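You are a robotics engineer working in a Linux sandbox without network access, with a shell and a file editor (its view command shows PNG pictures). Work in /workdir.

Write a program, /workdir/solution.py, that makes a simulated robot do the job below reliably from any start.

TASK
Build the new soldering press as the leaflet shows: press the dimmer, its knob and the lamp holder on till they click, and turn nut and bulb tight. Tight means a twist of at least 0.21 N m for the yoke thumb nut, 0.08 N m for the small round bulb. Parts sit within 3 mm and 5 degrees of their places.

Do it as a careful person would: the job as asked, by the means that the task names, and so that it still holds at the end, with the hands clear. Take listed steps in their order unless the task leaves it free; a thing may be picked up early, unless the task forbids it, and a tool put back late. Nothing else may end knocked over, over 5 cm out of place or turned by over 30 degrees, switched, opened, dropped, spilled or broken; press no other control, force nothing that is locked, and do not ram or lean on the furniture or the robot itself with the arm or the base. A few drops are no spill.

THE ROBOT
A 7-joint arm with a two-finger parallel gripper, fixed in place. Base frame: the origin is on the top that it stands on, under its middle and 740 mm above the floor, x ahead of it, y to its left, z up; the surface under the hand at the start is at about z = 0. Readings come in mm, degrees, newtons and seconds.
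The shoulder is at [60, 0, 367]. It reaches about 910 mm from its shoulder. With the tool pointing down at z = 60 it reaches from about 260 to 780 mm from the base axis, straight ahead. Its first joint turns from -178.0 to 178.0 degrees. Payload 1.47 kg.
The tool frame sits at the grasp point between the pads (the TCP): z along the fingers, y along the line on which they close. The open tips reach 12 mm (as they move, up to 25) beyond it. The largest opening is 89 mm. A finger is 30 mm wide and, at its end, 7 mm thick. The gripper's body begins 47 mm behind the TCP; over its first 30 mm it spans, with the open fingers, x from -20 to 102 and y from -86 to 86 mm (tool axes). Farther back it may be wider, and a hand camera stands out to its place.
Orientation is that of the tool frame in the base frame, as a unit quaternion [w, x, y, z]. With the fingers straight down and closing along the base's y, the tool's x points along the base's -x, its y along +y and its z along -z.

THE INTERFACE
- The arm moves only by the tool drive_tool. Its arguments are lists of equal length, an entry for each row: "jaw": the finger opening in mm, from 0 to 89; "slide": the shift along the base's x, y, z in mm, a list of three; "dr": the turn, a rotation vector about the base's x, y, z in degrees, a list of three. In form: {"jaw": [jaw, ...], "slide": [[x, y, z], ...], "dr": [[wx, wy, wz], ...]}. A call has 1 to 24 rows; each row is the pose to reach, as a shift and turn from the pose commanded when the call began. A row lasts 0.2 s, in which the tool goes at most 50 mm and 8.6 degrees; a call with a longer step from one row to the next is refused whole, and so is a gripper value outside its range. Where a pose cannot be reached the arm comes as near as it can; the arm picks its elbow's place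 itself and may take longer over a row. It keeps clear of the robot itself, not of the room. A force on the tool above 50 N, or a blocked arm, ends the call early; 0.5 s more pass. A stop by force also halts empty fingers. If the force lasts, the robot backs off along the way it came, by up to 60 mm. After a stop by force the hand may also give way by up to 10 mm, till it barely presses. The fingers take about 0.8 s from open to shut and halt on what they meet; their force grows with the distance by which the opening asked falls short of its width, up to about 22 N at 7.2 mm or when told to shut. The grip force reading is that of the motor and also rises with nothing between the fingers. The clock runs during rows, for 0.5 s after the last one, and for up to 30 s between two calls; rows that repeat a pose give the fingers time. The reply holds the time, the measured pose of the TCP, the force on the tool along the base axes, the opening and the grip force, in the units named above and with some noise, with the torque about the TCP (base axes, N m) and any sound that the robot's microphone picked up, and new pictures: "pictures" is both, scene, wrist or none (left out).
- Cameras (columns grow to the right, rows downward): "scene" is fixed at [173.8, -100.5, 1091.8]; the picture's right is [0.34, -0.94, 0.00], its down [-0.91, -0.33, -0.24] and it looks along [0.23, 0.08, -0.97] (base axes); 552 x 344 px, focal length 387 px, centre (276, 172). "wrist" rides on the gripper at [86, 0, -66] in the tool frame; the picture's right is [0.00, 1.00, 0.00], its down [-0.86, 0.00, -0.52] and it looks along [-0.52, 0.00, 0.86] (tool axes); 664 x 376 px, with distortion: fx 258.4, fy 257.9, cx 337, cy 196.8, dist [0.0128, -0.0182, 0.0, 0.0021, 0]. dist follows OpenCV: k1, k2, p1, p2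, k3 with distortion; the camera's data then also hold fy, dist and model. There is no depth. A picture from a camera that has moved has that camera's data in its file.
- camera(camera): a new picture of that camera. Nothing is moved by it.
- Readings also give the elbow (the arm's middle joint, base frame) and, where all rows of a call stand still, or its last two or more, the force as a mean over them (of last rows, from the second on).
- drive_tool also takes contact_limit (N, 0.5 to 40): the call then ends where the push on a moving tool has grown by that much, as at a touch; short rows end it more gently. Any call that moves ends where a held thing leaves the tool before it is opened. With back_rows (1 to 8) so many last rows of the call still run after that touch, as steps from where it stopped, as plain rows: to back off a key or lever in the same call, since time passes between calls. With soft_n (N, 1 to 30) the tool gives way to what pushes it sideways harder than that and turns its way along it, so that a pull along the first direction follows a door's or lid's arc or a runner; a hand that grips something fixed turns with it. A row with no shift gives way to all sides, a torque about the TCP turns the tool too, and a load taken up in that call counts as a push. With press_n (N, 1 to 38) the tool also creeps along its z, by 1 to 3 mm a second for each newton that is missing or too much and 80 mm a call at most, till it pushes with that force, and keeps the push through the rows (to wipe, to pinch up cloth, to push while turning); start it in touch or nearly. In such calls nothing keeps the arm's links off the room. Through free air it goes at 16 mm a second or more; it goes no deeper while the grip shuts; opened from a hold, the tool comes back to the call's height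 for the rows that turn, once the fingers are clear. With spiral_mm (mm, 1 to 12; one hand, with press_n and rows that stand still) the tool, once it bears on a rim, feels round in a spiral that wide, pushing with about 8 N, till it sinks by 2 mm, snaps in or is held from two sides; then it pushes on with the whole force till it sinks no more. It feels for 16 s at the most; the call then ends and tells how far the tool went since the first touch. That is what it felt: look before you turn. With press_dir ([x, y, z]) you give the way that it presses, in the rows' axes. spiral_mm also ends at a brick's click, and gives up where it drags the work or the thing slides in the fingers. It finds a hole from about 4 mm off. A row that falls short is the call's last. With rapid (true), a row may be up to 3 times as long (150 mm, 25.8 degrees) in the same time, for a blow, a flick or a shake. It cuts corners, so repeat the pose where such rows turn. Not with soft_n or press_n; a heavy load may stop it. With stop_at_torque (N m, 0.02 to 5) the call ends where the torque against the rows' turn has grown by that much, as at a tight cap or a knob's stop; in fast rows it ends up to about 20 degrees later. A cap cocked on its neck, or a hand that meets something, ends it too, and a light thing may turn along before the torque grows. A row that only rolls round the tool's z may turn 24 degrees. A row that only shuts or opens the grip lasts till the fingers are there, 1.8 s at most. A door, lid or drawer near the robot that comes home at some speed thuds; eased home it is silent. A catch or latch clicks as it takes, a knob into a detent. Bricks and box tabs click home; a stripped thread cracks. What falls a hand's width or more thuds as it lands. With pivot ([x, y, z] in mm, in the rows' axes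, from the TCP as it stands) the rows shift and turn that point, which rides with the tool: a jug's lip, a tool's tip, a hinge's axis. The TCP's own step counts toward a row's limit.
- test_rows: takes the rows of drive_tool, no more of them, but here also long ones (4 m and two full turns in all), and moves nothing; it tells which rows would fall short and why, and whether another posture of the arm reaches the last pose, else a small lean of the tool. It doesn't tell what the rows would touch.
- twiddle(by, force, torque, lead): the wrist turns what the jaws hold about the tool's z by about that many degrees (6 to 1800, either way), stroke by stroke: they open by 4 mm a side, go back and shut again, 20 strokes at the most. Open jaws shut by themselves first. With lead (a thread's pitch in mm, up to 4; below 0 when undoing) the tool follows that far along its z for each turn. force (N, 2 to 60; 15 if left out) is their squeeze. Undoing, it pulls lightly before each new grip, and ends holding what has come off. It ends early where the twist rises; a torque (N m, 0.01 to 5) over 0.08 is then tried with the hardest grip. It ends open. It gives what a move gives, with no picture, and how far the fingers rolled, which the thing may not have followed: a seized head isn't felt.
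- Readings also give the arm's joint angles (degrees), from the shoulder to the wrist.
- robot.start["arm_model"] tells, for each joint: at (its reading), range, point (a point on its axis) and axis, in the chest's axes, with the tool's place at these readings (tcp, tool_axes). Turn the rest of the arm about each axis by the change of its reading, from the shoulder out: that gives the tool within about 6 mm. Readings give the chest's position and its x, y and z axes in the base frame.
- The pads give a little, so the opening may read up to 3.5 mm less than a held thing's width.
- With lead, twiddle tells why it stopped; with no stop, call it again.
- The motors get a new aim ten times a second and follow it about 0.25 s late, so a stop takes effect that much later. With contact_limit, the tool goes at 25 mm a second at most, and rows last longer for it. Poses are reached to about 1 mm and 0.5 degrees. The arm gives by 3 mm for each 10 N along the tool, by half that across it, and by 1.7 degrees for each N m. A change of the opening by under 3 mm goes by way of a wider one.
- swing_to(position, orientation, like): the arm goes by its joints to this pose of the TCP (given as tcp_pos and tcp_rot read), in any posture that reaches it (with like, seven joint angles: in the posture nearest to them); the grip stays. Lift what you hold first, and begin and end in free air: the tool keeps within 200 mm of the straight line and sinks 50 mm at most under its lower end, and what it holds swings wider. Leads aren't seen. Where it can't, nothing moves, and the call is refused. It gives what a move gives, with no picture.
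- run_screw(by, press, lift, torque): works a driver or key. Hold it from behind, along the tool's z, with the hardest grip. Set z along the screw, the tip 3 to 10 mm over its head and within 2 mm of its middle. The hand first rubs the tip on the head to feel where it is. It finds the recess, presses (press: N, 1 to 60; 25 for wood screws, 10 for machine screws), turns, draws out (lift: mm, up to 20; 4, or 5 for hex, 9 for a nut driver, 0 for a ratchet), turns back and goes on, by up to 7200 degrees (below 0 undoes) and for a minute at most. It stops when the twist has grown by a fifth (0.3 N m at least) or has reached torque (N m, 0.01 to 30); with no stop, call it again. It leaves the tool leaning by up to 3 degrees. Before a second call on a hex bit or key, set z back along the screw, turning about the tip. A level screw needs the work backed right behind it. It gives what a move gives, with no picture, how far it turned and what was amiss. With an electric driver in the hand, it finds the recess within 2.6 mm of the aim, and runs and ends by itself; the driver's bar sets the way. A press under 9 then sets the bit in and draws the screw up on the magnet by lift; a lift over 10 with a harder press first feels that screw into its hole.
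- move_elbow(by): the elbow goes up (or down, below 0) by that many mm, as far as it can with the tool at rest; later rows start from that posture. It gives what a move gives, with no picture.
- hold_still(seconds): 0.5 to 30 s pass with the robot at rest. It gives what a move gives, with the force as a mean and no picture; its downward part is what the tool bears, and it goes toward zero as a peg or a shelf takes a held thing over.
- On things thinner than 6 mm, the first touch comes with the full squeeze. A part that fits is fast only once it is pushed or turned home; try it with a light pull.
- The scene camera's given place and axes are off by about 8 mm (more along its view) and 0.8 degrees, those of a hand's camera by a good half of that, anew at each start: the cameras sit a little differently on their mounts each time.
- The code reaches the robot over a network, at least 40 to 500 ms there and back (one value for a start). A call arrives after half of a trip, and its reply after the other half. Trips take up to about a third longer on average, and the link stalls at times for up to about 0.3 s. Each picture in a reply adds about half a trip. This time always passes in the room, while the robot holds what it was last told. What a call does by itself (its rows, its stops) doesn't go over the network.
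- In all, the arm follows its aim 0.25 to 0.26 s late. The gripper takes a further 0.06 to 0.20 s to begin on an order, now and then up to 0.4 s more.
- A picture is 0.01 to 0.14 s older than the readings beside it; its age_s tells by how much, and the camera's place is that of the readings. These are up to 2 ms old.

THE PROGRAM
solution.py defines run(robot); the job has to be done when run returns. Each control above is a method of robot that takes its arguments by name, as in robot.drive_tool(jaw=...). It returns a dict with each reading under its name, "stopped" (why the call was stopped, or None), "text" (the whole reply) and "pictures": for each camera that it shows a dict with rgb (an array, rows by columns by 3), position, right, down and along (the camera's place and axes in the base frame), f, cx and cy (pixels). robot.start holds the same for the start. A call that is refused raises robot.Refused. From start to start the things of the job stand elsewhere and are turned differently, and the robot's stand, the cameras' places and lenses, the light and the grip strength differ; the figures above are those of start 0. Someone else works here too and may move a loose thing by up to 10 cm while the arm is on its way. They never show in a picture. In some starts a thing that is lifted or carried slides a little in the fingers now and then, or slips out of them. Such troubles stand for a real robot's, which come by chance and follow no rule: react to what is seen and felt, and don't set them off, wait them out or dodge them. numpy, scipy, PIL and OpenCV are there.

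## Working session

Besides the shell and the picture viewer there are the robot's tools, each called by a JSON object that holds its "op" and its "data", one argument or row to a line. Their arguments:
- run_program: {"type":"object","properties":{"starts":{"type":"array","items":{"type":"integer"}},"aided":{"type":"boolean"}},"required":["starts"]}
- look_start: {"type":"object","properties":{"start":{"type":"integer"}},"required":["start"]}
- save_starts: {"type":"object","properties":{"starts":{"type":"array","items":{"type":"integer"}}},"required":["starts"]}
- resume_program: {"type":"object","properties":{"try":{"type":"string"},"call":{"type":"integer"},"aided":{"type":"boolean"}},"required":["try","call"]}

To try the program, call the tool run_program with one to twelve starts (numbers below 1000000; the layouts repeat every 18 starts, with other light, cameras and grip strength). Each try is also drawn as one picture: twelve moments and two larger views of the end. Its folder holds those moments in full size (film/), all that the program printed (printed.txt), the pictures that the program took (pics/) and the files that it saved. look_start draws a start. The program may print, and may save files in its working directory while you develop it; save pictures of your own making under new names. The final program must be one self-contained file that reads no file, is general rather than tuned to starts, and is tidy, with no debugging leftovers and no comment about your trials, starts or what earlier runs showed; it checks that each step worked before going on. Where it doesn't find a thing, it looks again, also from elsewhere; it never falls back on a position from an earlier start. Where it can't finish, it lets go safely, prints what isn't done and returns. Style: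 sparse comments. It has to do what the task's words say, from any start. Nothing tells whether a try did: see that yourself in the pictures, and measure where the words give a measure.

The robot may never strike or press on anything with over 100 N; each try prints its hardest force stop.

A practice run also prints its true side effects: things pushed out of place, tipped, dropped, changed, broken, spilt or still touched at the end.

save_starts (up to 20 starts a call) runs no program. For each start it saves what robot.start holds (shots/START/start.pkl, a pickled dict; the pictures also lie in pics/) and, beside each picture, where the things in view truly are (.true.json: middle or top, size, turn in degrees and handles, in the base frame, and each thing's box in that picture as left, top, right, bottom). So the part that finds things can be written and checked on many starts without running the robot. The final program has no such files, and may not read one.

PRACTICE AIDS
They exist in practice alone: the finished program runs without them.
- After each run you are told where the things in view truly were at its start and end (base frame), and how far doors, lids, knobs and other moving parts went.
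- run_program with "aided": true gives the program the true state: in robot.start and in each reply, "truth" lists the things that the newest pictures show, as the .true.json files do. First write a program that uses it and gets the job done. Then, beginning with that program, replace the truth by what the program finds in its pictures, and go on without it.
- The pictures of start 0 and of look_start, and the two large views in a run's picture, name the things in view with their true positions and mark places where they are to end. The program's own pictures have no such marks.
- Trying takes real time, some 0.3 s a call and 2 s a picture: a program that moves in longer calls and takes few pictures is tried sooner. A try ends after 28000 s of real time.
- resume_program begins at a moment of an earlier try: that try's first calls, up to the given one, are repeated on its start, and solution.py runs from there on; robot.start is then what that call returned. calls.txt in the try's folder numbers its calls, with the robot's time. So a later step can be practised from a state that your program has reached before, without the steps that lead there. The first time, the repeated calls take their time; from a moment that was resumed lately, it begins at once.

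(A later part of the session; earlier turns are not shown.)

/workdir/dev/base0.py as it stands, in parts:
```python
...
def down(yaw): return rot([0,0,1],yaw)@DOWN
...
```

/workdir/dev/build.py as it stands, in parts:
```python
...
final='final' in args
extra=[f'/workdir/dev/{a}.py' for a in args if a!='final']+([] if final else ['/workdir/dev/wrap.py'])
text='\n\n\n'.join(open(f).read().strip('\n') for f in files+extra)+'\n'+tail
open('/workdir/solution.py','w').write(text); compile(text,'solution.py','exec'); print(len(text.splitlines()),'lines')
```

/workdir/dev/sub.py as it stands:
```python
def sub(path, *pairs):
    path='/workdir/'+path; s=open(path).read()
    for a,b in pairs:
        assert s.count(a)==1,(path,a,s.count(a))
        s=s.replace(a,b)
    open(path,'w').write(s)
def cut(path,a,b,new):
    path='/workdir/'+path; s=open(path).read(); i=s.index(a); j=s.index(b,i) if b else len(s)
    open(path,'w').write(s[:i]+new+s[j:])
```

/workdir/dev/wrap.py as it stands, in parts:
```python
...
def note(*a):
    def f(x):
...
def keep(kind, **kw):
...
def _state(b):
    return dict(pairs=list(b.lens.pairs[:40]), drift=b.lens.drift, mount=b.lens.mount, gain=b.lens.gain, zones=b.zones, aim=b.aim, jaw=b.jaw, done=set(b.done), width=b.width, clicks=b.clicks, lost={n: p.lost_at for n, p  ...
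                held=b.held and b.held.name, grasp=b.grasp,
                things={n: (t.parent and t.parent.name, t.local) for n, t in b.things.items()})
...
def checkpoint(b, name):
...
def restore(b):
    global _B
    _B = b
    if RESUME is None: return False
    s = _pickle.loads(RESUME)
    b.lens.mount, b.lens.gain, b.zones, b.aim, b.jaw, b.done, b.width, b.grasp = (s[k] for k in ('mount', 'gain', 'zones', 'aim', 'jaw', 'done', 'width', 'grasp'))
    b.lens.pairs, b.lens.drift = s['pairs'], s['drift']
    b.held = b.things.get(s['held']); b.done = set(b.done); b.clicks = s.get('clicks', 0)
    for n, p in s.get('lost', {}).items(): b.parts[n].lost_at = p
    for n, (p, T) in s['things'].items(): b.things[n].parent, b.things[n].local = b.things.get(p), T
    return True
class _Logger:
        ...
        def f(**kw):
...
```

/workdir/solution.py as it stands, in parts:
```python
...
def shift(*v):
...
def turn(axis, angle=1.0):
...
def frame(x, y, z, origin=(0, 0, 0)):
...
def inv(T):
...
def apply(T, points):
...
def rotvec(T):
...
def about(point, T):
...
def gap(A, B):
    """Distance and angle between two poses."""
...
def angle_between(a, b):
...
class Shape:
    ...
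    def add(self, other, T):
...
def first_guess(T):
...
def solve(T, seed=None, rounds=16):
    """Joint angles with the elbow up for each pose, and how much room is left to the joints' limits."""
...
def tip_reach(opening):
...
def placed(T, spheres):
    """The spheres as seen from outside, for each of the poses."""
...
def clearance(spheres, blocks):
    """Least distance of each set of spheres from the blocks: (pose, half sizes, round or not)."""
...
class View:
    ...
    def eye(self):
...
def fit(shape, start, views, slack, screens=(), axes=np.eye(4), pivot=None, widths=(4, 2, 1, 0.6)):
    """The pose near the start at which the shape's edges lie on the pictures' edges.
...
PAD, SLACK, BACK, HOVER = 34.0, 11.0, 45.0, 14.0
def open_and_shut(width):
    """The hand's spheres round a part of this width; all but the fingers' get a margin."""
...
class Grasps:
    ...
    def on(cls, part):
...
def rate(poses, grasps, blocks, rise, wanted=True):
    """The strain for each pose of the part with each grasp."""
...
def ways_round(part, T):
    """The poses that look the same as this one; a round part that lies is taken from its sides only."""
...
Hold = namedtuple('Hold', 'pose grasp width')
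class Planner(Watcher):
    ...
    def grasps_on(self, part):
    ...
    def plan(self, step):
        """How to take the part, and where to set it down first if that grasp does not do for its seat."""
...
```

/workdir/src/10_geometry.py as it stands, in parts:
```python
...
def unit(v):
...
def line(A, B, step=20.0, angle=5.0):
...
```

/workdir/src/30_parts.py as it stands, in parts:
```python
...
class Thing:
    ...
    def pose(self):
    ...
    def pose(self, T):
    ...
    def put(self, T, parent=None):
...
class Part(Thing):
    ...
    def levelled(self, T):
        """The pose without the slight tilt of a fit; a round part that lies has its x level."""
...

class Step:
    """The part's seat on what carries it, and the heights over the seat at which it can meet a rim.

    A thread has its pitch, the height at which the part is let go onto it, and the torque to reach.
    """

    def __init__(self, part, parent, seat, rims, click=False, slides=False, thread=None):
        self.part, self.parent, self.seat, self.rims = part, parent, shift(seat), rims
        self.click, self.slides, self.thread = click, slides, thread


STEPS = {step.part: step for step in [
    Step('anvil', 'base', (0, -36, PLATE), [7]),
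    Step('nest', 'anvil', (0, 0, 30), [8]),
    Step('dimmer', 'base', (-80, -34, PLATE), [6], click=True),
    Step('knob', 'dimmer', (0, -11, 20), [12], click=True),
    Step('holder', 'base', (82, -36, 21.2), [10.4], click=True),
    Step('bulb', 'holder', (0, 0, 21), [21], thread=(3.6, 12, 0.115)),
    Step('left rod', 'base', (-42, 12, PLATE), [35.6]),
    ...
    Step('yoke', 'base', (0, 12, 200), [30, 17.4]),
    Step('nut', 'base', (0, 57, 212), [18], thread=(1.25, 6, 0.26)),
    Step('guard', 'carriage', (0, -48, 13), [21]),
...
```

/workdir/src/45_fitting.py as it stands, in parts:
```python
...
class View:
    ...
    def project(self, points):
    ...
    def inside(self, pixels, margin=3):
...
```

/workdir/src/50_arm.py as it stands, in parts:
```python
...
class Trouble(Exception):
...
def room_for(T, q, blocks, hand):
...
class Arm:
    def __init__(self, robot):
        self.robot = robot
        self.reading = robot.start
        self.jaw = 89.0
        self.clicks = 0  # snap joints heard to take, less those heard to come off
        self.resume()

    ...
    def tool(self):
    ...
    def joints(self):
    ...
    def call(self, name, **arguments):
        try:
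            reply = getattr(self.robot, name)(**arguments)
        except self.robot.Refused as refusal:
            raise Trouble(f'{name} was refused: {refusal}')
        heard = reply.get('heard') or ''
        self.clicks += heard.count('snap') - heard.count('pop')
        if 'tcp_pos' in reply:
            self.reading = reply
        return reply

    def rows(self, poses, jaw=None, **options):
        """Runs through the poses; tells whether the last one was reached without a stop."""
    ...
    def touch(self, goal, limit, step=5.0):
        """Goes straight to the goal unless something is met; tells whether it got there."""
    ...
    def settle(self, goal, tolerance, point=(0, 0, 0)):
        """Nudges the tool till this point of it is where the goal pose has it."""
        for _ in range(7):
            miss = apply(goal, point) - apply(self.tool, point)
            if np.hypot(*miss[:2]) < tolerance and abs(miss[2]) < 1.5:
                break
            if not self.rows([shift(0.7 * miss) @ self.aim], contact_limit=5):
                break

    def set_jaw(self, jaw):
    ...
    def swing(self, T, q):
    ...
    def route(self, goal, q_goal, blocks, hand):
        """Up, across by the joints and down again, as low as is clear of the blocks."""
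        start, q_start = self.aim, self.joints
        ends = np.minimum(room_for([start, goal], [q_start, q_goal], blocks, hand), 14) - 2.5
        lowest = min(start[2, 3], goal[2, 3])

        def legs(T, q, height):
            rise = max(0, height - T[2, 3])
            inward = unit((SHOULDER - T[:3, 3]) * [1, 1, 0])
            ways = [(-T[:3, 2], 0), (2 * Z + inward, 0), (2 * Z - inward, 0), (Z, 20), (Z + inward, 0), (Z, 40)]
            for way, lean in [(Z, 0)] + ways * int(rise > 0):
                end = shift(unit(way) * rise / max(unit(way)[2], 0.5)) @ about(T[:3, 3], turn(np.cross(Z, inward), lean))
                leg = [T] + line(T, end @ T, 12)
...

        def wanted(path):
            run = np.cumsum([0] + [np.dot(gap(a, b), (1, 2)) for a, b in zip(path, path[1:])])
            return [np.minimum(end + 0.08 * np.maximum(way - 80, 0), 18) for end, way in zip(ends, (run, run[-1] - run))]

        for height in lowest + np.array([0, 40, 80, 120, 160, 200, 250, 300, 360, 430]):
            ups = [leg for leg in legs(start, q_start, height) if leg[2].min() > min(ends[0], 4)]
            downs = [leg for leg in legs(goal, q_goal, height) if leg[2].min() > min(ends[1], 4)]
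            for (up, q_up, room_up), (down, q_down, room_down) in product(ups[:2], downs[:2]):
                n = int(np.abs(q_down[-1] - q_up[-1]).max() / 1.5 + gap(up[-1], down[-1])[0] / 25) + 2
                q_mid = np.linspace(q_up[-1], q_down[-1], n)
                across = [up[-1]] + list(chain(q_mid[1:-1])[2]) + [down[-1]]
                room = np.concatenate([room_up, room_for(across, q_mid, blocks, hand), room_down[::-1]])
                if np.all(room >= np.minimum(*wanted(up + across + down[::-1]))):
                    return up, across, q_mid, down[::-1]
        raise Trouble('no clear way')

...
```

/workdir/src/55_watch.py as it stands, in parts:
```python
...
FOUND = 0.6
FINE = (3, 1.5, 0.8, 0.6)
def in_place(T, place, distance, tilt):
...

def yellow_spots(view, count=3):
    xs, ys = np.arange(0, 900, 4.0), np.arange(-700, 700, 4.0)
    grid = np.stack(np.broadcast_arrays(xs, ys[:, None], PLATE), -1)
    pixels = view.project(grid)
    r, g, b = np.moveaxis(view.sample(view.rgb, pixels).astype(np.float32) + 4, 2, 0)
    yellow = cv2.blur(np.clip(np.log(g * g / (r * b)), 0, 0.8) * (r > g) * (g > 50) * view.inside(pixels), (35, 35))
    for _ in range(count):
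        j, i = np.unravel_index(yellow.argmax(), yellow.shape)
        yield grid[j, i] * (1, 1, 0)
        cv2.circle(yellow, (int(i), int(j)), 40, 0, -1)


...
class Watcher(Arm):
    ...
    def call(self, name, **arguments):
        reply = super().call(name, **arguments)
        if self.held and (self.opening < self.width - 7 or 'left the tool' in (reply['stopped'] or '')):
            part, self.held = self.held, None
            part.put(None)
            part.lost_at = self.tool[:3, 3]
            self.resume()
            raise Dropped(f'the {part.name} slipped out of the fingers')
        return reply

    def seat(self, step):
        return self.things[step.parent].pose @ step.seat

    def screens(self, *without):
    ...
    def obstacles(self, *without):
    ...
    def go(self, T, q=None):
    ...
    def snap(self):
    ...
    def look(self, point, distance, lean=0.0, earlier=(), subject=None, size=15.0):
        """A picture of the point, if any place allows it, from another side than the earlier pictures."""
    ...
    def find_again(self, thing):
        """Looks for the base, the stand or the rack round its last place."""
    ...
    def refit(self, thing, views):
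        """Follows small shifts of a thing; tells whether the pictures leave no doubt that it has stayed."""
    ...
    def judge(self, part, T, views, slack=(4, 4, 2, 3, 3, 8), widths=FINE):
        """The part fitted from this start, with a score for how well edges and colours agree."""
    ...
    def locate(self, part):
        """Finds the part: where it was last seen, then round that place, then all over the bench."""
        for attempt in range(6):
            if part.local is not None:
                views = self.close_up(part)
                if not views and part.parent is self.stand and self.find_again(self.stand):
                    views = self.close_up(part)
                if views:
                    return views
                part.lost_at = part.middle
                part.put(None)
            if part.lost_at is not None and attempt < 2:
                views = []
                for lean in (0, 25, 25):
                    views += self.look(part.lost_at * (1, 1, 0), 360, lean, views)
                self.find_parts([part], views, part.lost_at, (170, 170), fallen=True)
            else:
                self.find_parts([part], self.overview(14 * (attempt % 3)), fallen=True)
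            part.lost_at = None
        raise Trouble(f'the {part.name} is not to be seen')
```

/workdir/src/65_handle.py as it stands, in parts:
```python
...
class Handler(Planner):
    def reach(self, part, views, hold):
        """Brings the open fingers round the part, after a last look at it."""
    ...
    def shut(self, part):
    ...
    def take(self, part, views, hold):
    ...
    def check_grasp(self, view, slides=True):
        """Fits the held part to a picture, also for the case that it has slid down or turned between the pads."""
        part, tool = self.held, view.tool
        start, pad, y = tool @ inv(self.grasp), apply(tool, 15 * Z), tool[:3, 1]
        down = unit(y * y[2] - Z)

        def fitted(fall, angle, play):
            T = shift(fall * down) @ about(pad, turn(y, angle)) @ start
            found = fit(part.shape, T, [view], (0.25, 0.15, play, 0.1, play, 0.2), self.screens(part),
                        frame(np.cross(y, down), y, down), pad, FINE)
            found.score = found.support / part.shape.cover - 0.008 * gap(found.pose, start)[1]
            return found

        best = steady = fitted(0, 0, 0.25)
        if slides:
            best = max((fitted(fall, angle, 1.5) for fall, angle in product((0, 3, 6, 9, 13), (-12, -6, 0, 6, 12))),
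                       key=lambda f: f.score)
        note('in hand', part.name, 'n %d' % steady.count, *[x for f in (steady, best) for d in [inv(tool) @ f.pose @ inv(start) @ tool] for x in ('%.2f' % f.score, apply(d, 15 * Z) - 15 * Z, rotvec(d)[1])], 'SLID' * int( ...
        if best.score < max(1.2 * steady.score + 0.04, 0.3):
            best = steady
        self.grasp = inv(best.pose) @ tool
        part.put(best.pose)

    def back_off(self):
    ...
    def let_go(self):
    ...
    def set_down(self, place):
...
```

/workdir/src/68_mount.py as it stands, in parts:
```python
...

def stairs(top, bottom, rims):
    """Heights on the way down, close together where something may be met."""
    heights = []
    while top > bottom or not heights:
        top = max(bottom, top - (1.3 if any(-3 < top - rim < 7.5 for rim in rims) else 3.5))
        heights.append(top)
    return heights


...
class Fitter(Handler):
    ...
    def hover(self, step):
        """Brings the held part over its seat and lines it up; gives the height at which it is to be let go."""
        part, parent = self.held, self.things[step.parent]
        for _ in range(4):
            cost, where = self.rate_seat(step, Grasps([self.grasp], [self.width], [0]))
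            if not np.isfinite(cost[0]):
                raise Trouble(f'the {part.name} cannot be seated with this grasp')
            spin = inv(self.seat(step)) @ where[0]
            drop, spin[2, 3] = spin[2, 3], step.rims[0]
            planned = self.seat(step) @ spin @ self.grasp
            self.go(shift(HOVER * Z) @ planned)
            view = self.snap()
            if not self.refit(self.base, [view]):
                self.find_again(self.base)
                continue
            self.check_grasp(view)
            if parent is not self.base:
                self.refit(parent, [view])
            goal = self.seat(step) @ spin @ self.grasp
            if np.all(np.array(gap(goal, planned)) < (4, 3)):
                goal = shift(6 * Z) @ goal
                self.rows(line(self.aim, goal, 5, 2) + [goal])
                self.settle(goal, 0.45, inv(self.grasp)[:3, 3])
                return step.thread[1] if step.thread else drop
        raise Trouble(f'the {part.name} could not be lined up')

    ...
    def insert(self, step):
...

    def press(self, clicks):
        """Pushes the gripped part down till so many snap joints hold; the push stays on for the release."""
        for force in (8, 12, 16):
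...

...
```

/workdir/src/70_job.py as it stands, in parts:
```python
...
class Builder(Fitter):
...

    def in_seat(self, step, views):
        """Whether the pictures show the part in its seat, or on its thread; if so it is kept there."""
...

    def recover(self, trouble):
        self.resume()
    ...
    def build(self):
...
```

```bash
cd /workdir; cp -r src /tmp/src_ctx6; cat > /tmp/e.py <<'E'
exec(open('/workdir/dev/sub.py').read())
sub('src/50_arm.py',
("        self.clicks = 0  # snap joints heard to take, less those heard to come off\n",
 "        self.snaps = self.pops = 0  # snap joints heard to take and to come off\n"),
("        self.clicks += heard.count('snap') - heard.count('pop')\n",
 "        self.snaps += heard.count('snap')\n        self.pops += heard.count('pop')\n"),
('''        """Nudges the tool till this point of it is where the goal pose has it."""
        for _ in range(7):
            miss = apply(goal, point) - apply(self.tool, point)
            if np.hypot(*miss[:2]) < tolerance and abs(miss[2]) < 1.5:
                break
            if not self.rows([shift(0.7 * miss) @ self.aim], contact_limit=5):
                break
''','''        """Nudges the tool till this point of it is over its goal. The joints' steps fall differently at each height."""
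        for rise in (0, 0.5, -0.5, 1, 0.25, 1.4, -0.25, 0.75, -0.8, 1.2, 0):
            miss = apply(goal, point) - apply(self.tool, point)
            if np.hypot(*miss[:2]) < tolerance and abs(miss[2]) < 1.8:
                break
            if not self.rows([shift(miss * (0.5, 0.5, 1) + rise * Z) @ self.aim], contact_limit=5):
                break
'''),
('''        def wanted(path):
            run = np.cumsum([0] + [np.dot(gap(a, b), (1, 2)) for a, b in zip(path, path[1:])])
            return [np.minimum(end + 0.08 * np.maximum(way - 80, 0), 18) for end, way in zip(ends, (run, run[-1] - run))]

        for height in lowest + np.array([0, 40, 80, 120, 160, 200, 250, 300, 360, 430]):
            ups = [leg for leg in legs(start, q_start, height) if leg[2].min() > min(ends[0], 4)]
            downs = [leg for leg in legs(goal, q_goal, height) if leg[2].min() > min(ends[1], 4)]
''','''        def wanted(path, ends, most):
            run = np.cumsum([0] + [np.dot(gap(a, b), (1, 2)) for a, b in zip(path, path[1:])])
            ways = np.array([run, run[-1] - run])
            return np.minimum(ends[:, None] + 0.08 * np.maximum(ways - 80, 0), most).min(0)

        for (least, most), rise in product(((11, 18), (3, 9)), (0, 40, 80, 120, 160, 200, 250, 300, 360, 430)):
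            ends = np.minimum(spare, least)
            ups = [leg for leg in legs(start, q_start, lowest + rise) if leg[2].min() > ends[0]]
            downs = [leg for leg in legs(goal, q_goal, lowest + rise) if leg[2].min() > ends[1]]
'''),
("        ends = np.minimum(room_for([start, goal], [q_start, q_goal], blocks, hand), 14) - 2.5\n",
 "        spare = room_for([start, goal], [q_start, q_goal], blocks, hand) - 2.5\n"),
("np.all(room >= np.minimum(*wanted(up + across + down[::-1])))","np.all(room >= wanted(up + across + down[::-1], ends, most))"),
)
sub('src/55_watch.py',
("""            part.put(None)
            part.lost_at = self.tool[:3, 3]
""","""            self.forget(part)
            part.lost_at = self.tool[:3, 3]
"""),
("""    def seat(self, step):
""","""    def forget(self, part):
        for rider in self.parts.values():
            if rider.parent is part:
                rider.put(rider.pose)
        part.put(None)

    def seat(self, step):
"""),
("""            part.put(None)
        for _ in range(min(2""","""            self.forget(part)
        for _ in range(min(2"""),
("""                part.lost_at = part.middle
                part.put(None)
""","""                part.lost_at = part.middle
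                self.forget(part)
"""))
cut('src/65_handle.py',"        def fitted(fall, angle, play):","        self.grasp = inv(best.pose) @ tool",'''        def fitted(falls, angles, play):
            fits = [fit(part.shape, shift(fall * down) @ about(pad, turn(y, angle)) @ start, [view],
                        (0.25, 0.15, play[0], 0.1, play[1], 0.2), self.screens(part),
                        frame(np.cross(y, down), y, down), pad, FINE) for fall, angle in product(falls, angles)]
            for found in fits:
                found.score = found.support / part.shape.cover - np.dot(gap(found.pose, start), (0.006, 0.006))
            return max(fits, key=lambda found: found.score)

        best = steady = fitted([0], [0], (0.25, 0.25))
        if slides:
            fallen = fitted((0, 3, 6, 9, 13), [0], (1.5, 0.3))
            turned = fitted((0, 3, 6, 9, 13), (-12, -6, 0, 6, 12), (1.5, 1.5))
            best = max((steady, fallen), key=lambda found: found.score)
            note('in hand', part.name, 'n %d' % steady.count, *[x for f in (steady, fallen, turned) for d in [inv(tool) @ f.pose @ inv(start) @ tool] for x in ('%.2f' % f.score, apply(d, 15 * Z) - 15 * Z, rotvec(d)[1])], 'TURNED' * int(turned.score > max(1.2 * best.score + 0.04, 0.3)))
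            if turned.score > max(1.2 * best.score + 0.04, 0.3):
                best = turned
        note('held', part.name, '%.2f' % best.score, apply(inv(tool) @ best.pose @ inv(start) @ tool, 15 * Z) - 15 * Z)
''')
cut('src/68_mount.py',"    def press(self, clicks):",None,'''    def press(self, snaps):
        """Pushes the gripped part down till it has snapped, and lets go while the push is on."""
        for force in (3, 5, 7, 9, 12):
            eased = shift(0.15 * self.force * (1, 1, 0)) @ self.aim
            self.rows([eased] * 7, press_n=force, press_dir=[0, 0, -1])
            note('press', force, self.force, 'snaps', self.snaps, 'pops', self.pops)
            if self.snaps > snaps:
                break
        self.let_go()

    def press_again(self, part):
        grasps, poses = self.grasps_on(part), ways_round(part, part.pose)
        costs = rate(shift(-2 * Z) @ poses, grasps, self.obstacles(part), 4) + grasps.costs
        k, g = np.unravel_index(costs.argmin(), costs.shape)
        if not np.isfinite(costs[k, g]):
            raise Trouble(f'no grasp fits the {part.name}')
        note('press again', part.name, 'slant %.0f' % angle_between(grasps.poses[g][:3, 2], -Z))
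        self.reach(part, [], Hold(poses[k], grasps.poses[g], grasps.widths[g]))
        snaps = self.snaps
        self.shut(part)
        self.press(snaps)

    def secure(self):
        """Presses the mounted snap-on parts, the nearest first, until all have clicked and none has come off."""
        parts = [self.parts[name] for name, step in STEPS.items() if step.click and self.parts[name].parent]
        parts.sort(key=lambda part: np.linalg.norm((part.parent if part.parent in parts else part).middle
                                                   - self.tool[:3, 3]))
        for part in parts * 3:
            if self.snaps - self.pops < len(parts):
                self.press_again(part)
        if self.snaps - self.pops < len(parts):
            raise Trouble('a snap-on part does not click')

    def screw_grasp(self, step):
        """The tool's pose round a threaded part at the start of the longest free roll, its joints, and that roll."""
        part = self.parts[step.part]
        _, width, centre, half = part.grips[0]
        tips = centre[2] - (half[2] or 11)
        T = frame(Y, X, -Z, apply(self.seat(step), (tips + tip_reach(width)) * Z))
        T = T @ turn(Z, -first_guess(T[None])[0, 6])
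        q = solve(T)[0][0]
        angles = np.arange(-165, 166, 5)
        poses = np.array([T @ turn(Z, a - q[6]) for a in angles])
        room = np.min([clearance(placed(shift(up * Z) @ poses, open_and_shut(width)), self.obstacles(part))
                       for up in (0, BACK / 2, BACK)], 0)
        runs = [list(run) for free, run in groupby(range(len(angles)), lambda i: room[i] > 2.5) if free]
        if not runs:
            raise Trouble(f'there is no room to turn the {part.name}')
        run = max(runs, key=len)
        stroke = min(len(run) - 1, int(72 / step.thread.pitch))
        first = run[(len(run) - 1 - stroke) // 2]
        return poses[first], np.append(q[:6], angles[first]), 5 * stroke

    def roll(self, angle):
        if not self.swing(self.tool @ turn(Z, angle), self.joints + np.eye(7)[6] * angle):
            raise Trouble(f'stopped while turning: {self.reading["stopped"]}')

    def pinch(self, force):
        """Closes bit by bit on a fixed part; tells whether the grip got so hard before the part pushed to a side."""
        for jaw in np.arange(self.width + 1.3, self.width - 10, -1.3):
            self.rows([self.aim] * 3, jaw)
            note('   jaw', jaw, self.opening, self.reading['grasp_force'], 'side %.2f' % (self.force @ self.tool[:3, 1]), self.force)
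            if abs(self.force @ self.tool[:3, 1]) > max(1.6, force / 2):
                return False
            if self.reading['grasp_force'] > force:
                break
        return True

    def centred_on_grip(self, T):
        """The pose moved along the closing line to where the pinched part is felt to be."""
        y = self.tool[:3, 1]
        side = self.force @ y
        off = side / 7 + np.sign(side) * (abs(side) > 1) * np.clip(self.opening - self.width, 0, 3) / 2
        return shift(y * ((self.tool[:3, 3] - T[:3, 3]) @ y + off)) @ T

    def twist(self):
        """The mean torque with which the part resists being turned clockwise."""
        twists = []
        while len(twists) < 2 or (len(twists) < 6 and np.mean(twists) > 0.025):
            twists.append(self.call('hold_still', seconds=0.5)['ft_torque'][2])
        return np.mean(twists)

    def screw(self, step):
        """Turns the part down and tight in strokes. A light grip, which slips, limits the torque."""
        part, torque = self.parts[step.part], step.thread.torque
        self.width = part.grips[0][1]
        T, q, stroke = self.screw_grasp(step)
        T = shift((part.middle - T[:3, 3]) * (0.5, 0.5, 0)) @ T
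        firm = 1000 * torque / (PAD_FRICTION * self.width)
        force, there = firm / 2, False
        for _ in range(26):
            if there:
                self.roll(q[6] - self.joints[6])
            else:
                self.set_jaw(self.width + SLACK)
                self.go(T @ shift(-BACK * Z), q)
                if not self.touch(T, 4):
                    self.back_off()
                    raise Trouble(f'the fingers met something at the {part.name}')
            self.settle(T, 0.3)
            pops, twist = self.pops, 0
            note('  settled', self.tool[:3, 3] - T[:3, 3], 'axis', T[:3, 3] - self.seat(step)[:3, 3], 'stroke', stroke)
            if self.pinch(force) and self.pops == pops:
                T = self.centred_on_grip(T)
                self.roll(stroke if force < firm else min(stroke, 30))
                twist = self.twist()
                note('turned', 'twist %.3f' % twist, self.reading['grasp_force'], 'side %.2f' % (self.force @ self.tool[:3, 1]), self.force, self.tool[:3, 3] - T[:3, 3])
            there = self.pops == pops
            if there:
                T = self.centred_on_grip(T)
            if twist > 0.4 * torque:
                force = max(firm, self.reading['grasp_force'] + 1)
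            self.set_jaw(self.width + SLACK)
            if not there:
                self.back_off()
                self.secure()
            elif twist > torque:
                return self.back_off()
        self.back_off()
        raise Trouble(f'the {part.name} does not come tight')
''')
sub('src/68_mount.py',("return step.thread[1] if step.thread else drop","return step.thread.release if step.thread else drop"),
("def stairs(top","PAD_FRICTION = 0.6\n\n\ndef stairs(top"))
sub('src/30_parts.py',("thread=(3.6, 12, 0.115)","thread=Thread(3.6, 12, 0.115)"),("thread=(1.25, 6, 0.26)","thread=Thread(1.25, 6, 0.26)"),
('''class Step:
    """The part's seat on what carries it, and the heights over the seat at which it can meet a rim.

    A thread has its pitch, the height at which the part is let go onto it, and the torque to reach.
    """
''','''Thread = namedtuple('Thread', 'pitch release torque')  # release: the height at which the part is let go onto it


class Step:
    """The part's seat on what carries it, and the heights over the seat at which it can meet a rim."""
'''))
cut('src/70_job.py',"    def in_seat(self, step, views):","    def recover(self",'''    def accept(self, step, T, screwed):
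        """Keeps the part with what carries it, if this pose is its seat or, till it is screwed down, its thread."""
        part, seat = self.parts[step.part], self.seat(step)
        x, y, height = (inv(seat) @ T)[:3, 3]
        angle = min(gap(T, place)[1] for place in seat @ part.spins) if part.turns else angle_between(T[:3, 2], Z)
        fine = np.hypot(x, y) < 2.8 and -2.8 < height < (11 if step.thread and not screwed else 2.8) and angle < 4.5
        if fine:
            part.put(part.levelled(T), self.things[step.parent])
        return fine

    def in_seat(self, step, views, screwed):
        part, seat = self.parts[step.part], self.seat(step)
        place = min(seat @ part.spins, key=lambda T: gap(T, part.pose)[1])
        rests = [0] + step.rims[-1:] + ([4, 8] if step.thread else [])
        best = max((self.judge(part, place @ shift(h * Z), views, (1, 1, 2, 1.5, 1.5, 2)) for h in rests),
                   key=lambda found: found.score)
        note('seated?', part.name, 'score %.2f support %.2f n %d' % (best.score, best.support, best.count), (inv(seat) @ best.pose)[:3, 3], 'tilt %.1f' % angle_between(best.pose[:3, 2], Z))
        return best.score > FOUND and self.accept(step, best.pose, screwed)

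    def confirm(self, step, views, screwed=True):
        """Looks from several sides whether the part is in its seat."""
        part = self.parts[step.part]
        size = np.diff(part.shape.bounds, axis=0)[0]
        middle = apply(self.seat(step), part.shape.middle)
        for lean in (45, 35, 55):
            views = views + self.look(middle, 150 + 0.7 * size.max(), lean, views, part, size.min() / 2)
            if len(views) > 1 and self.in_seat(step, views[-2:], screwed):
                return True
        return False

    def mount(self, step):
        """Takes the part to its seat, by way of the bench if it needs another grasp."""
        part = self.parts[step.part]
        for _ in range(4):
            views = self.locate(part)
            if self.accept(step, part.pose, screwed=False):
                return
            hold, stage = self.plan(step)
            self.take(part, views, hold)
            if stage is None:
                break
            self.set_down(stage)
        else:
            raise Trouble(f'the {part.name} could not be taken the right way round')
        snaps = self.snaps
        self.insert(step)
        if step.click:
            self.press(snaps)
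        else:
            self.let_go()
        if not self.confirm(step, [self.snap()], screwed=False):
            raise Trouble(f'the {part.name} is not in its seat')

    def assemble(self, step):
        self.mount(step)
        self.secure()
        if step.thread:
            self.screw(step)
            if not self.confirm(step, [self.snap()]):
                raise Trouble(f'the {step.part} is not screwed home')
        self.done.add(step.part)

    def review(self):
        """Looks whether the base is in place, and the mounted parts that nothing else holds down."""
        views = []
        for _ in range(3):
            views += self.look(apply(self.base.pose, (0, -10, 80)), 330, 40, views, self.base)
        if not self.refit(self.base, views):
            self.find_again(self.base)
        covered = {STEPS[name].parent for name in self.done}
        for name, step in STEPS.items():
            if name in self.done - covered and not step.slides:
                if not self.in_seat(step, views, True) and not self.confirm(step, []):
                    self.done.remove(name)

''')
sub('dev/wrap.py',("clicks=b.clicks,","snaps=b.snaps, pops=b.pops,"),("b.clicks = s.get('clicks', 0)","b.snaps, b.pops = s['snaps'], s['pops']"))
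sub('dev/build.py',("open('/workdir/solution.py','w')","""if final:
    text=''.join(l for l in text.splitlines(True) if not l.lstrip().startswith(('note(','checkpoint(','keep('))).replace('restore(builder) or ','')
open('/workdir/solution.py','w')"""))
E
python /tmp/e.py && python dev/build.py final && awk 'length>120' solution.py; python dev/build.py; grep -n "clicks\|in_place" src/*.py
```

```text
2002 lines
        shown = (normals[:, 2] > (0.5 if shape.cover == 1 else -1)) & ((normals * unit(self.eye - points)).sum(1) > 0.35)
                end = shift(unit(way) * rise / max(unit(way)[2], 0.5)) @ about(T[:3, 3], turn(np.cross(Z, inward), lean))
2091 lines
src/55_watch.py:9:def in_place(T, place, distance, tilt):
```

```bash
cd /workdir; cat > /tmp/e.py <<'E'
exec(open('/workdir/dev/sub.py').read())
cut('src/55_watch.py',"def in_place(","def yellow_spots","")
sub('src/68_mount.py',
("        force, there = firm / 2, False\n        for _ in range(26):","        force, twist, there = firm / 2, 0, False\n        for count in range(26):"),
("            pops, twist = self.pops, 0\n","            pops = self.pops\n"),
("self.pinch(force) and self.pops == pops:","self.pinch(max(force, firm * count / 18)) and self.pops == pops:"),
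("self.roll(stroke if force < firm else min(stroke, 30))","self.roll(min(stroke, 30) if twist > 0.4 * torque else stroke)"),
("""            there = self.pops == pops
            if there:
                T = self.centred_on_grip(T)
            if twist > 0.4 * torque:
                force = max(firm, self.reading['grasp_force'] + 1)
            self.set_jaw(self.width + SLACK)
            if not there:
                self.back_off()
                self.secure()
""","""                if twist > 0.4 * torque:
                    force = max(firm, self.reading['grasp_force'] + 1)
            there = self.pops == pops
            if there:
                T = self.centred_on_grip(T)
            self.set_jaw(self.width + SLACK)
            if not there:
                self.back_off()
                self.secure()
                twist = 0
"""))
sub('src/45_fitting.py',("        shown = (normals[:, 2] > (0.5 if shape.cover == 1 else -1)) & ((normals * unit(self.eye - points)).sum(1) > 0.35)\n        shown &= self.inside(self.project(points))",
"        shown = (normals[:, 2] > (0.5 if shape.cover == 1 else -1)) & self.inside(self.project(points))\n        shown &= (normals * unit(self.eye - points)).sum(1) > 0.35"))
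sub('src/50_arm.py',("""                end = shift(unit(way) * rise / max(unit(way)[2], 0.5)) @ about(T[:3, 3], turn(np.cross(Z, inward), lean))
                leg = [T] + line(T, end @ T, 12)
""","""                leaning = about(T[:3, 3], turn(np.cross(Z, inward), lean)) @ T
                leg = [T] + line(T, shift(unit(way) * rise / max(unit(way)[2], 0.5)) @ leaning, 12)
"""))
E
python /tmp/e.py && python dev/build.py; sed -n '/def screw(self/,$p' src/68_mount.py
```

```text
2088 lines
    def screw(self, step):
        """Turns the part down and tight in strokes. A light grip, which slips, limits the torque."""
        part, torque = self.parts[step.part], step.thread.torque
        self.width = part.grips[0][1]
        T, q, stroke = self.screw_grasp(step)
        T = shift((part.middle - T[:3, 3]) * (0.5, 0.5, 0)) @ T
        firm = 1000 * torque / (PAD_FRICTION * self.width)
        force, twist, there = firm / 2, 0, False
        for count in range(26):
            if there:
                self.roll(q[6] - self.joints[6])
            else:
                self.set_jaw(self.width + SLACK)
                self.go(T @ shift(-BACK * Z), q)
                if not self.touch(T, 4):
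                    self.back_off()
                    raise Trouble(f'the fingers met something at the {part.name}')
            self.settle(T, 0.3)
            pops = self.pops
            note('  settled', self.tool[:3, 3] - T[:3, 3], 'axis', T[:3, 3] - self.seat(step)[:3, 3], 'stroke', stroke)
            if self.pinch(max(force, firm * count / 18)) and self.pops == pops:
                T = self.centred_on_grip(T)
                self.roll(min(stroke, 30) if twist > 0.4 * torque else stroke)
                twist = self.twist()
                note('turned', 'twist %.3f' % twist, self.reading['grasp_force'], 'side %.2f' % (self.force @ self.tool[:3, 1]), self.force, self.tool[:3, 3] - T[:3, 3])
                if twist > 0.4 * torque:
                    force = max(firm, self.reading['grasp_force'] + 1)
            there = self.pops == pops
            if there:
                T = self.centred_on_grip(T)
            self.set_jaw(self.width + SLACK)
            if not there:
                self.back_off()
                self.secure()
                twist = 0
            elif twist > torque:
                return self.back_off()
        self.back_off()
        raise Trouble(f'the {part.name} does not come tight')
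```

{"op": "run_program", "data": {
  "starts": [0,3,7,10,12,14],
  "aided": true
}}

```text
start 0: the program ran to its end; ended at 901 s after 698 calls; force stops 0; side effects: sp bulb is still touched; picture: runs/021_start0/film.png
truly, at the start (base frame, mm): pegged anvil middle [452.0, -175.0, 19.0], turned -51.0 degrees; plug nest middle [540.0, -206.0, 6.0], turned 63.0 degrees; guide rod middle [284.0, 242.0, 103.0], turned -47.0 degrees; nylon spacer middle [193.0, 156.0, 43.0], turned -47.0 degrees; return spring middle [237.0, 197.0, 50.0], turned -47.0 degrees; guide rod middle [322.0, 201.0, 103.0], turned -47.0 degrees; nylon spacer middle [231.0, 115.0, 43.0], turned -47.0 degrees; return spring middle [275.0, 156.0, 50.0], turned -47.0 degrees; pine carriage middle [487.0, 119.0, 17.0], turned -34.0 degrees; top yoke middle [598.0, 5.0, 6.0], turned -6.0 degrees; heat guard middle [530.0, -129.0, 16.0], turned -160.0 degrees; press iron middle [357.0, 273.0, 138.0], turned -47.0 degrees; yoke thumb nut middle [341.0, -141.0, 8.0], turned -97.0 degrees; dimmer unit middle [441.0, -282.0, 16.0], turned 96.0 degrees; heat knob middle [396.0, 178.0, 9.0], turned -141.0 degrees; plug-in lamp holder middle [535.0, -265.0, 21.0], turned -106.0 degrees
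truly, at the end (base frame, mm): pegged anvil middle [374.0, -43.0, 39.0], turned -45.0 degrees; plug nest middle [375.0, -43.0, 56.0], turned 136.0 degrees; guide rod middle [284.0, 242.0, 103.0], turned -47.0 degrees; nylon spacer middle [193.0, 156.0, 43.0], turned -47.0 degrees; return spring middle [237.0, 197.0, 50.0], turned -47.0 degrees; guide rod middle [322.0, 201.0, 103.0], turned -47.0 degrees; nylon spacer middle [231.0, 115.0, 43.0], turned -47.0 degrees; return spring middle [275.0, 156.0, 50.0], turned -47.0 degrees; pine carriage middle [487.0, 119.0, 17.0], turned -34.0 degrees; top yoke middle [598.0, 5.0, 6.0], turned -6.0 degrees; heat guard middle [530.0, -129.0, 16.0], turned -160.0 degrees; press iron middle [357.0, 273.0, 138.0], turned -47.0 degrees; yoke thumb nut middle [341.0, -141.0, 8.0], turned -97.0 degrees; dimmer unit middle [319.0, 15.0, 36.0], turned -45.0 degrees; heat knob middle [311.0, 7.0, 49.0], turned -17.0 degrees; plug-in lamp holder middle [437.0, -106.0, 53.0], turned -118.0 degrees
wall 643 cpu 70 calls 699
                                          ^^^^^^^^^^^^^^^^^^^^^^^^^^
<run_path>._Guard: TIME GUARD

start 3: the program ran to its end; ended at 886 s after 598 calls; force stops 0; side effects: none; picture: runs/021_start3/film.png
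truly, at the start (base frame, mm): pegged anvil middle [584.0, -294.0, 19.0], turned -29.0 degrees; plug nest middle [523.0, -407.0, 6.0], turned -47.0 degrees; guide rod middle [351.0, 120.0, 103.0], turned -45.0 degrees; nylon spacer middle [262.0, 32.0, 43.0], turned -45.0 degrees; return spring middle [305.0, 74.0, 50.0], turned -45.0 degrees; guide rod middle [390.0, 81.0, 103.0], turned -45.0 degrees; nylon spacer middle [302.0, -8.0, 43.0], turned -45.0 degrees; return spring middle [344.0, 35.0, 50.0], turned -45.0 degrees; pine carriage middle [545.0, 29.0, 17.0], turned -44.0 degrees; top yoke middle [698.0, -124.0, 6.0], turned -37.0 degrees; heat guard middle [447.0, -244.0, 16.0], turned -179.0 degrees; press iron middle [423.0, 154.0, 138.0], turned -45.0 degrees; yoke thumb nut middle [635.0, -18.0, 8.0], turned -128.0 degrees; dimmer unit middle [631.0, -259.0, 16.0], turned 47.0 degrees; heat knob middle [660.0, -211.0, 9.0], turned -35.0 degrees; plug-in lamp holder middle [552.0, -357.0, 18.0], turned -42.0 degrees
truly, at the end (base frame, mm): pegged anvil middle [480.0, -150.0, 39.0], turned 135.0 degrees; plug nest middle [479.0, -150.0, 56.0], turned -45.0 degrees; guide rod middle [351.0, 120.0, 103.0], turned -45.0 degrees; nylon spacer middle [262.0, 32.0, 43.0], turned -45.0 degrees; return spring middle [305.0, 74.0, 50.0], turned -45.0 degrees; guide rod middle [390.0, 81.0, 103.0], turned -45.0 degrees; nylon spacer middle [302.0, -8.0, 43.0], turned -45.0 degrees; return spring middle [344.0, 35.0, 50.0], turned -45.0 degrees; pine carriage middle [545.0, 29.0, 17.0], turned -44.0 degrees; top yoke middle [698.0, -124.0, 6.0], turned -37.0 degrees; heat guard middle [447.0, -244.0, 16.0], turned -179.0 degrees; press iron middle [423.0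, 154.0, 138.0], turned -45.0 degrees; yoke thumb nut middle [635.0, -18.0, 8.0], turned -128.0 degrees; dimmer unit middle [425.0, -91.0, 36.0], turned -45.0 degrees; heat knob middle [417.0, -99.0, 49.0], turned -50.0 degrees; plug-in lamp holder middle [526.0, -184.0, 49.0], turned -100.0 degrees
wall 605 cpu 68 calls 599
, right rod, left spacer, right spacer, left spring, right spring, carriage, yoke, nut, guard, iron

start 7: the program ran to its end; ended at 1012 s after 634 calls; force stops 0; side effects: sp bulb is still touched; picture: runs/021_start7/film.png
truly, at the start (base frame, mm): pegged anvil middle [599.0, 78.0, 19.0], turned 145.0 degrees; plug nest middle [293.0, 167.0, 6.0], turned -110.0 degrees; guide rod middle [713.0, 379.0, 103.0], turned -141.0 degrees; nylon spacer middle [635.0, 477.0, 43.0], turned -141.0 degrees; return spring middle [672.0, 430.0, 50.0], turned -141.0 degrees; guide rod middle [669.0, 344.0, 103.0], turned -141.0 degrees; nylon spacer middle [591.0, 442.0, 43.0], turned -141.0 degrees; return spring middle [629.0, 395.0, 50.0], turned -141.0 degrees; pine carriage middle [666.0, 156.0, 17.0], turned -139.0 degrees; top yoke middle [372.0, 338.0, 6.0], turned 23.0 degrees; heat guard middle [209.0, 188.0, 16.0], turned 102.0 degrees; press iron middle [738.0, 303.0, 138.0], turned -141.0 degrees; yoke thumb nut middle [341.0, 75.0, 8.0], turned -148.0 degrees; dimmer unit middle [453.0, 11.0, 16.0], turned -100.0 degrees; heat knob middle [544.0, -18.0, 9.0], turned -79.0 degrees; plug-in lamp holder middle [526.0, 49.0, 21.0], turned 131.0 degrees
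truly, at the end (base frame, mm): pegged anvil middle [487.0, 227.0, 39.0], turned 45.0 degrees; plug nest middle [487.0, 227.0, 56.0], turned -134.0 degrees; guide rod middle [713.0, 379.0, 103.0], turned -141.0 degrees; nylon spacer middle [635.0, 477.0, 43.0], turned -141.0 degrees; return spring middle [672.0, 430.0, 50.0], turned -141.0 degrees; guide rod middle [669.0, 344.0, 103.0], turned -141.0 degrees; nylon spacer middle [591.0, 442.0, 43.0], turned -141.0 degrees; return spring middle [629.0, 395.0, 50.0], turned -141.0 degrees; pine carriage middle [666.0, 156.0, 17.0], turned -139.0 degrees; top yoke middle [372.0, 338.0, 6.0], turned 23.0 degrees; heat guard middle [209.0, 188.0, 16.0], turned 102.0 degrees; press iron middle [738.0, 303.0, 138.0], turned -141.0 degrees; yoke thumb nut middle [341.0, 75.0, 8.0], turned -148.0 degrees; dimmer unit middle [545.0, 282.0, 36.0], turned -135.0 degrees; heat knob middle [537.0, 290.0, 49.0], turned -17.0 degrees; plug-in lamp holder middle [429.0, 169.0, 43.0], turned -128.0 degrees
wall 678 cpu 66 calls 635
                                          ^^^^^^^^^^^^^^^^^^^^^^^^^^
<run_path>._Guard: TIME GUARD

start 10: the program ran to its end; ended at 768 s after 501 calls; force stops 1, the hardest at 50 N; side effects: sp holder is still touched; picture: runs/021_start10/film.png
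truly, at the start (base frame, mm): pegged anvil middle [169.0, -227.0, 19.0], turned 75.0 degrees; plug nest middle [390.0, -131.0, 6.0], turned -87.0 degrees; guide rod middle [742.0, -331.0, 103.0], turned -172.0 degrees; nylon spacer middle [725.0, -207.0, 43.0], turned -172.0 degrees; return spring middle [733.0, -266.0, 50.0], turned -172.0 degrees; guide rod middle [686.0, -338.0, 103.0], turned -172.0 degrees; nylon spacer middle [669.0, -214.0, 43.0], turned -172.0 degrees; return spring middle [677.0, -274.0, 50.0], turned -172.0 degrees; pine carriage middle [549.0, -440.0, 17.0], turned -178.0 degrees; top yoke middle [402.0, -445.0, 6.0], turned 175.0 degrees; heat guard middle [152.0, -271.0, 16.0], turned -123.0 degrees; press iron middle [724.0, -409.0, 138.0], turned -172.0 degrees; yoke thumb nut middle [302.0, -471.0, 8.0], turned -150.0 degrees; dimmer unit middle [267.0, -265.0, 16.0], turned 166.0 degrees; heat knob middle [306.0, -165.0, 9.0], turned 148.0 degrees; plug-in lamp holder middle [370.0, -368.0, 18.0], turned 0.0 degrees
truly, at the end (base frame, mm): pegged anvil middle [455.0, -234.0, 39.0], turned -180.0 degrees; plug nest middle [455.0, -233.0, 56.0], turned 0.0 degrees; guide rod middle [742.0, -331.0, 103.0], turned -172.0 degrees; nylon spacer middle [725.0, -207.0, 43.0], turned -172.0 degrees; return spring middle [733.0, -266.0, 50.0], turned -172.0 degrees; guide rod middle [686.0, -338.0, 103.0], turned -172.0 degrees; nylon spacer middle [669.0, -214.0, 43.0], turned -172.0 degrees; return spring middle [677.0, -274.0, 50.0], turned -172.0 degrees; pine carriage middle [549.0, -440.0, 17.0], turned -178.0 degrees; top yoke middle [402.0, -445.0, 6.0], turned 175.0 degrees; heat guard middle [152.0, -271.0, 16.0], turned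 -123.0 degrees; press iron middle [724.0, -409.0, 138.0], turned -172.0 degrees; yoke thumb nut middle [302.0, -471.0, 8.0], turned -150.0 degrees; dimmer unit middle [535.0, -236.0, 36.0], turned 180.0 degrees; heat knob middle [535.0, -225.0, 49.0], turned -122.0 degrees; plug-in lamp holder middle [336.0, 48.0, 78.0], turned 4.0 degrees
wall 551 cpu 97 calls 502
, right rod, left spacer, right spacer, left spring, right spring, carriage, yoke, nut, guard, iron

start 12: the program ran to its end; ended at 984 s after 661 calls; force stops 0; side effects: sp bulb is still touched; picture: runs/021_start12/film.png
truly, at the start (base frame, mm): pegged anvil middle [277.0, -183.0, 19.0], turned 61.0 degrees; plug nest middle [509.0, 103.0, 6.0], turned -14.0 degrees; guide rod middle [338.0, 152.0, 103.0], turned -36.0 degrees; nylon spacer middle [265.0, 50.0, 43.0], turned -36.0 degrees; return spring middle [300.0, 99.0, 50.0], turned -36.0 degrees; guide rod middle [384.0, 119.0, 103.0], turned -36.0 degrees; nylon spacer middle [311.0, 17.0, 43.0], turned -36.0 degrees; return spring middle [346.0, 66.0, 50.0], turned -36.0 degrees; pine carriage middle [609.0, 6.0, 17.0], turned 160.0 degrees; top yoke middle [440.0, -260.0, 6.0], turned 127.0 degrees; heat guard middle [677.0, -70.0, 16.0], turned 131.0 degrees; press iron middle [405.0, 196.0, 138.0], turned -36.0 degrees; yoke thumb nut middle [377.0, -177.0, 8.0], turned 147.0 degrees; dimmer unit middle [495.0, -377.0, 16.0], turned -116.0 degrees; heat knob middle [583.0, -245.0, 9.0], turned 30.0 degrees; plug-in lamp holder middle [634.0, -146.0, 21.0], turned -28.0 degrees
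truly, at the end (base frame, mm): pegged anvil middle [445.0, -114.0, 39.0], turned -45.0 degrees; plug nest middle [445.0, -113.0, 56.0], turned -45.0 degrees; guide rod middle [338.0, 152.0, 103.0], turned -36.0 degrees; nylon spacer middle [265.0, 50.0, 43.0], turned -36.0 degrees; return spring middle [300.0, 99.0, 50.0], turned -36.0 degrees; guide rod middle [384.0, 119.0, 103.0], turned -36.0 degrees; nylon spacer middle [311.0, 17.0, 43.0], turned -36.0 degrees; return spring middle [346.0, 66.0, 50.0], turned -36.0 degrees; pine carriage middle [609.0, 6.0, 17.0], turned 160.0 degrees; top yoke middle [440.0, -260.0, 6.0], turned 127.0 degrees; heat guard middle [677.0, -70.0, 16.0], turned 131.0 degrees; press iron middle [405.0, 196.0, 138.0], turned -36.0 degrees; yoke thumb nut middle [377.0, -177.0, 8.0], turned 147.0 degrees; dimmer unit middle [389.0, -56.0, 36.0], turned -45.0 degrees; heat knob middle [382.0, -64.0, 49.0], turned 29.0 degrees; plug-in lamp holder middle [503.0, -172.0, 43.0], turned 44.0 degrees
wall 667 cpu 64 calls 662
                                          ^^^^^^^^^^^^^^^^^^^^^^^^^^
<run_path>._Guard: TIME GUARD

start 14: the program ran to its end; ended at 1141 s after 780 calls; force stops 0; side effects: none; picture: runs/021_start14/film.png
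truly, at the start (base frame, mm): pegged anvil middle [533.0, -467.0, 19.0], turned -73.0 degrees; plug nest middle [598.0, -293.0, 6.0], turned -1.0 degrees; guide rod middle [343.0, 91.0, 103.0], turned -61.0 degrees; nylon spacer middle [234.0, 30.0, 43.0], turned -61.0 degrees; return spring middle [286.0, 59.0, 50.0], turned -61.0 degrees; guide rod middle [370.0, 42.0, 103.0], turned -61.0 degrees; nylon spacer middle [261.0, -19.0, 43.0], turned -61.0 degrees; return spring middle [314.0, 10.0, 50.0], turned -61.0 degrees; pine carriage middle [528.0, 16.0, 17.0], turned -45.0 degrees; top yoke middle [614.0, -90.0, 6.0], turned -34.0 degrees; heat guard middle [649.0, -352.0, 16.0], turned -110.0 degrees; press iron middle [422.0, 103.0, 138.0], turned -61.0 degrees; yoke thumb nut middle [608.0, -423.0, 8.0], turned -99.0 degrees; dimmer unit middle [349.0, -293.0, 16.0], turned -3.0 degrees; heat knob middle [684.0, -171.0, 9.0], turned -45.0 degrees; plug-in lamp holder middle [583.0, -516.0, 18.0], turned 50.0 degrees
truly, at the end (base frame, mm): pegged anvil middle [445.0, -184.0, 39.0], turned -45.0 degrees; plug nest middle [445.0, -185.0, 56.0], turned -45.0 degrees; guide rod middle [343.0, 91.0, 103.0], turned -61.0 degrees; nylon spacer middle [234.0, 30.0, 43.0], turned -61.0 degrees; guide rod middle [370.0, 42.0, 103.0], turned -61.0 degrees; nylon spacer middle [261.0, -19.0, 43.0], turned -61.0 degrees; pine carriage middle [528.0, 16.0, 17.0], turned -45.0 degrees; top yoke middle [614.0, -90.0, 6.0], turned -34.0 degrees; heat guard middle [649.0, -352.0, 16.0], turned -110.0 degrees; press iron middle [422.0, 103.0, 138.0], turned -61.0 degrees; yoke thumb nut middle [608.0, -423.0, 8.0], turned -99.0 degrees; dimmer unit middle [389.0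, -127.0, 36.0], turned -45.0 degrees; plug-in lamp holder middle [503.0, -242.0, 43.0], turned -18.0 degrees; small round bulb middle [503.0, -242.0, 80.0], turned -141.0 degrees; new press base middle [470.0, -159.0, 115.0], turned -45.0 degrees; lamp parts block middle [740.0, -252.0, 14.0], turned -45.0 degrees
wall 766 cpu 74 calls 781
                                          ^^^^^^^^^^^^^^^^^^^^^^^^^^
<run_path>._Guard: TIME GUARD
```

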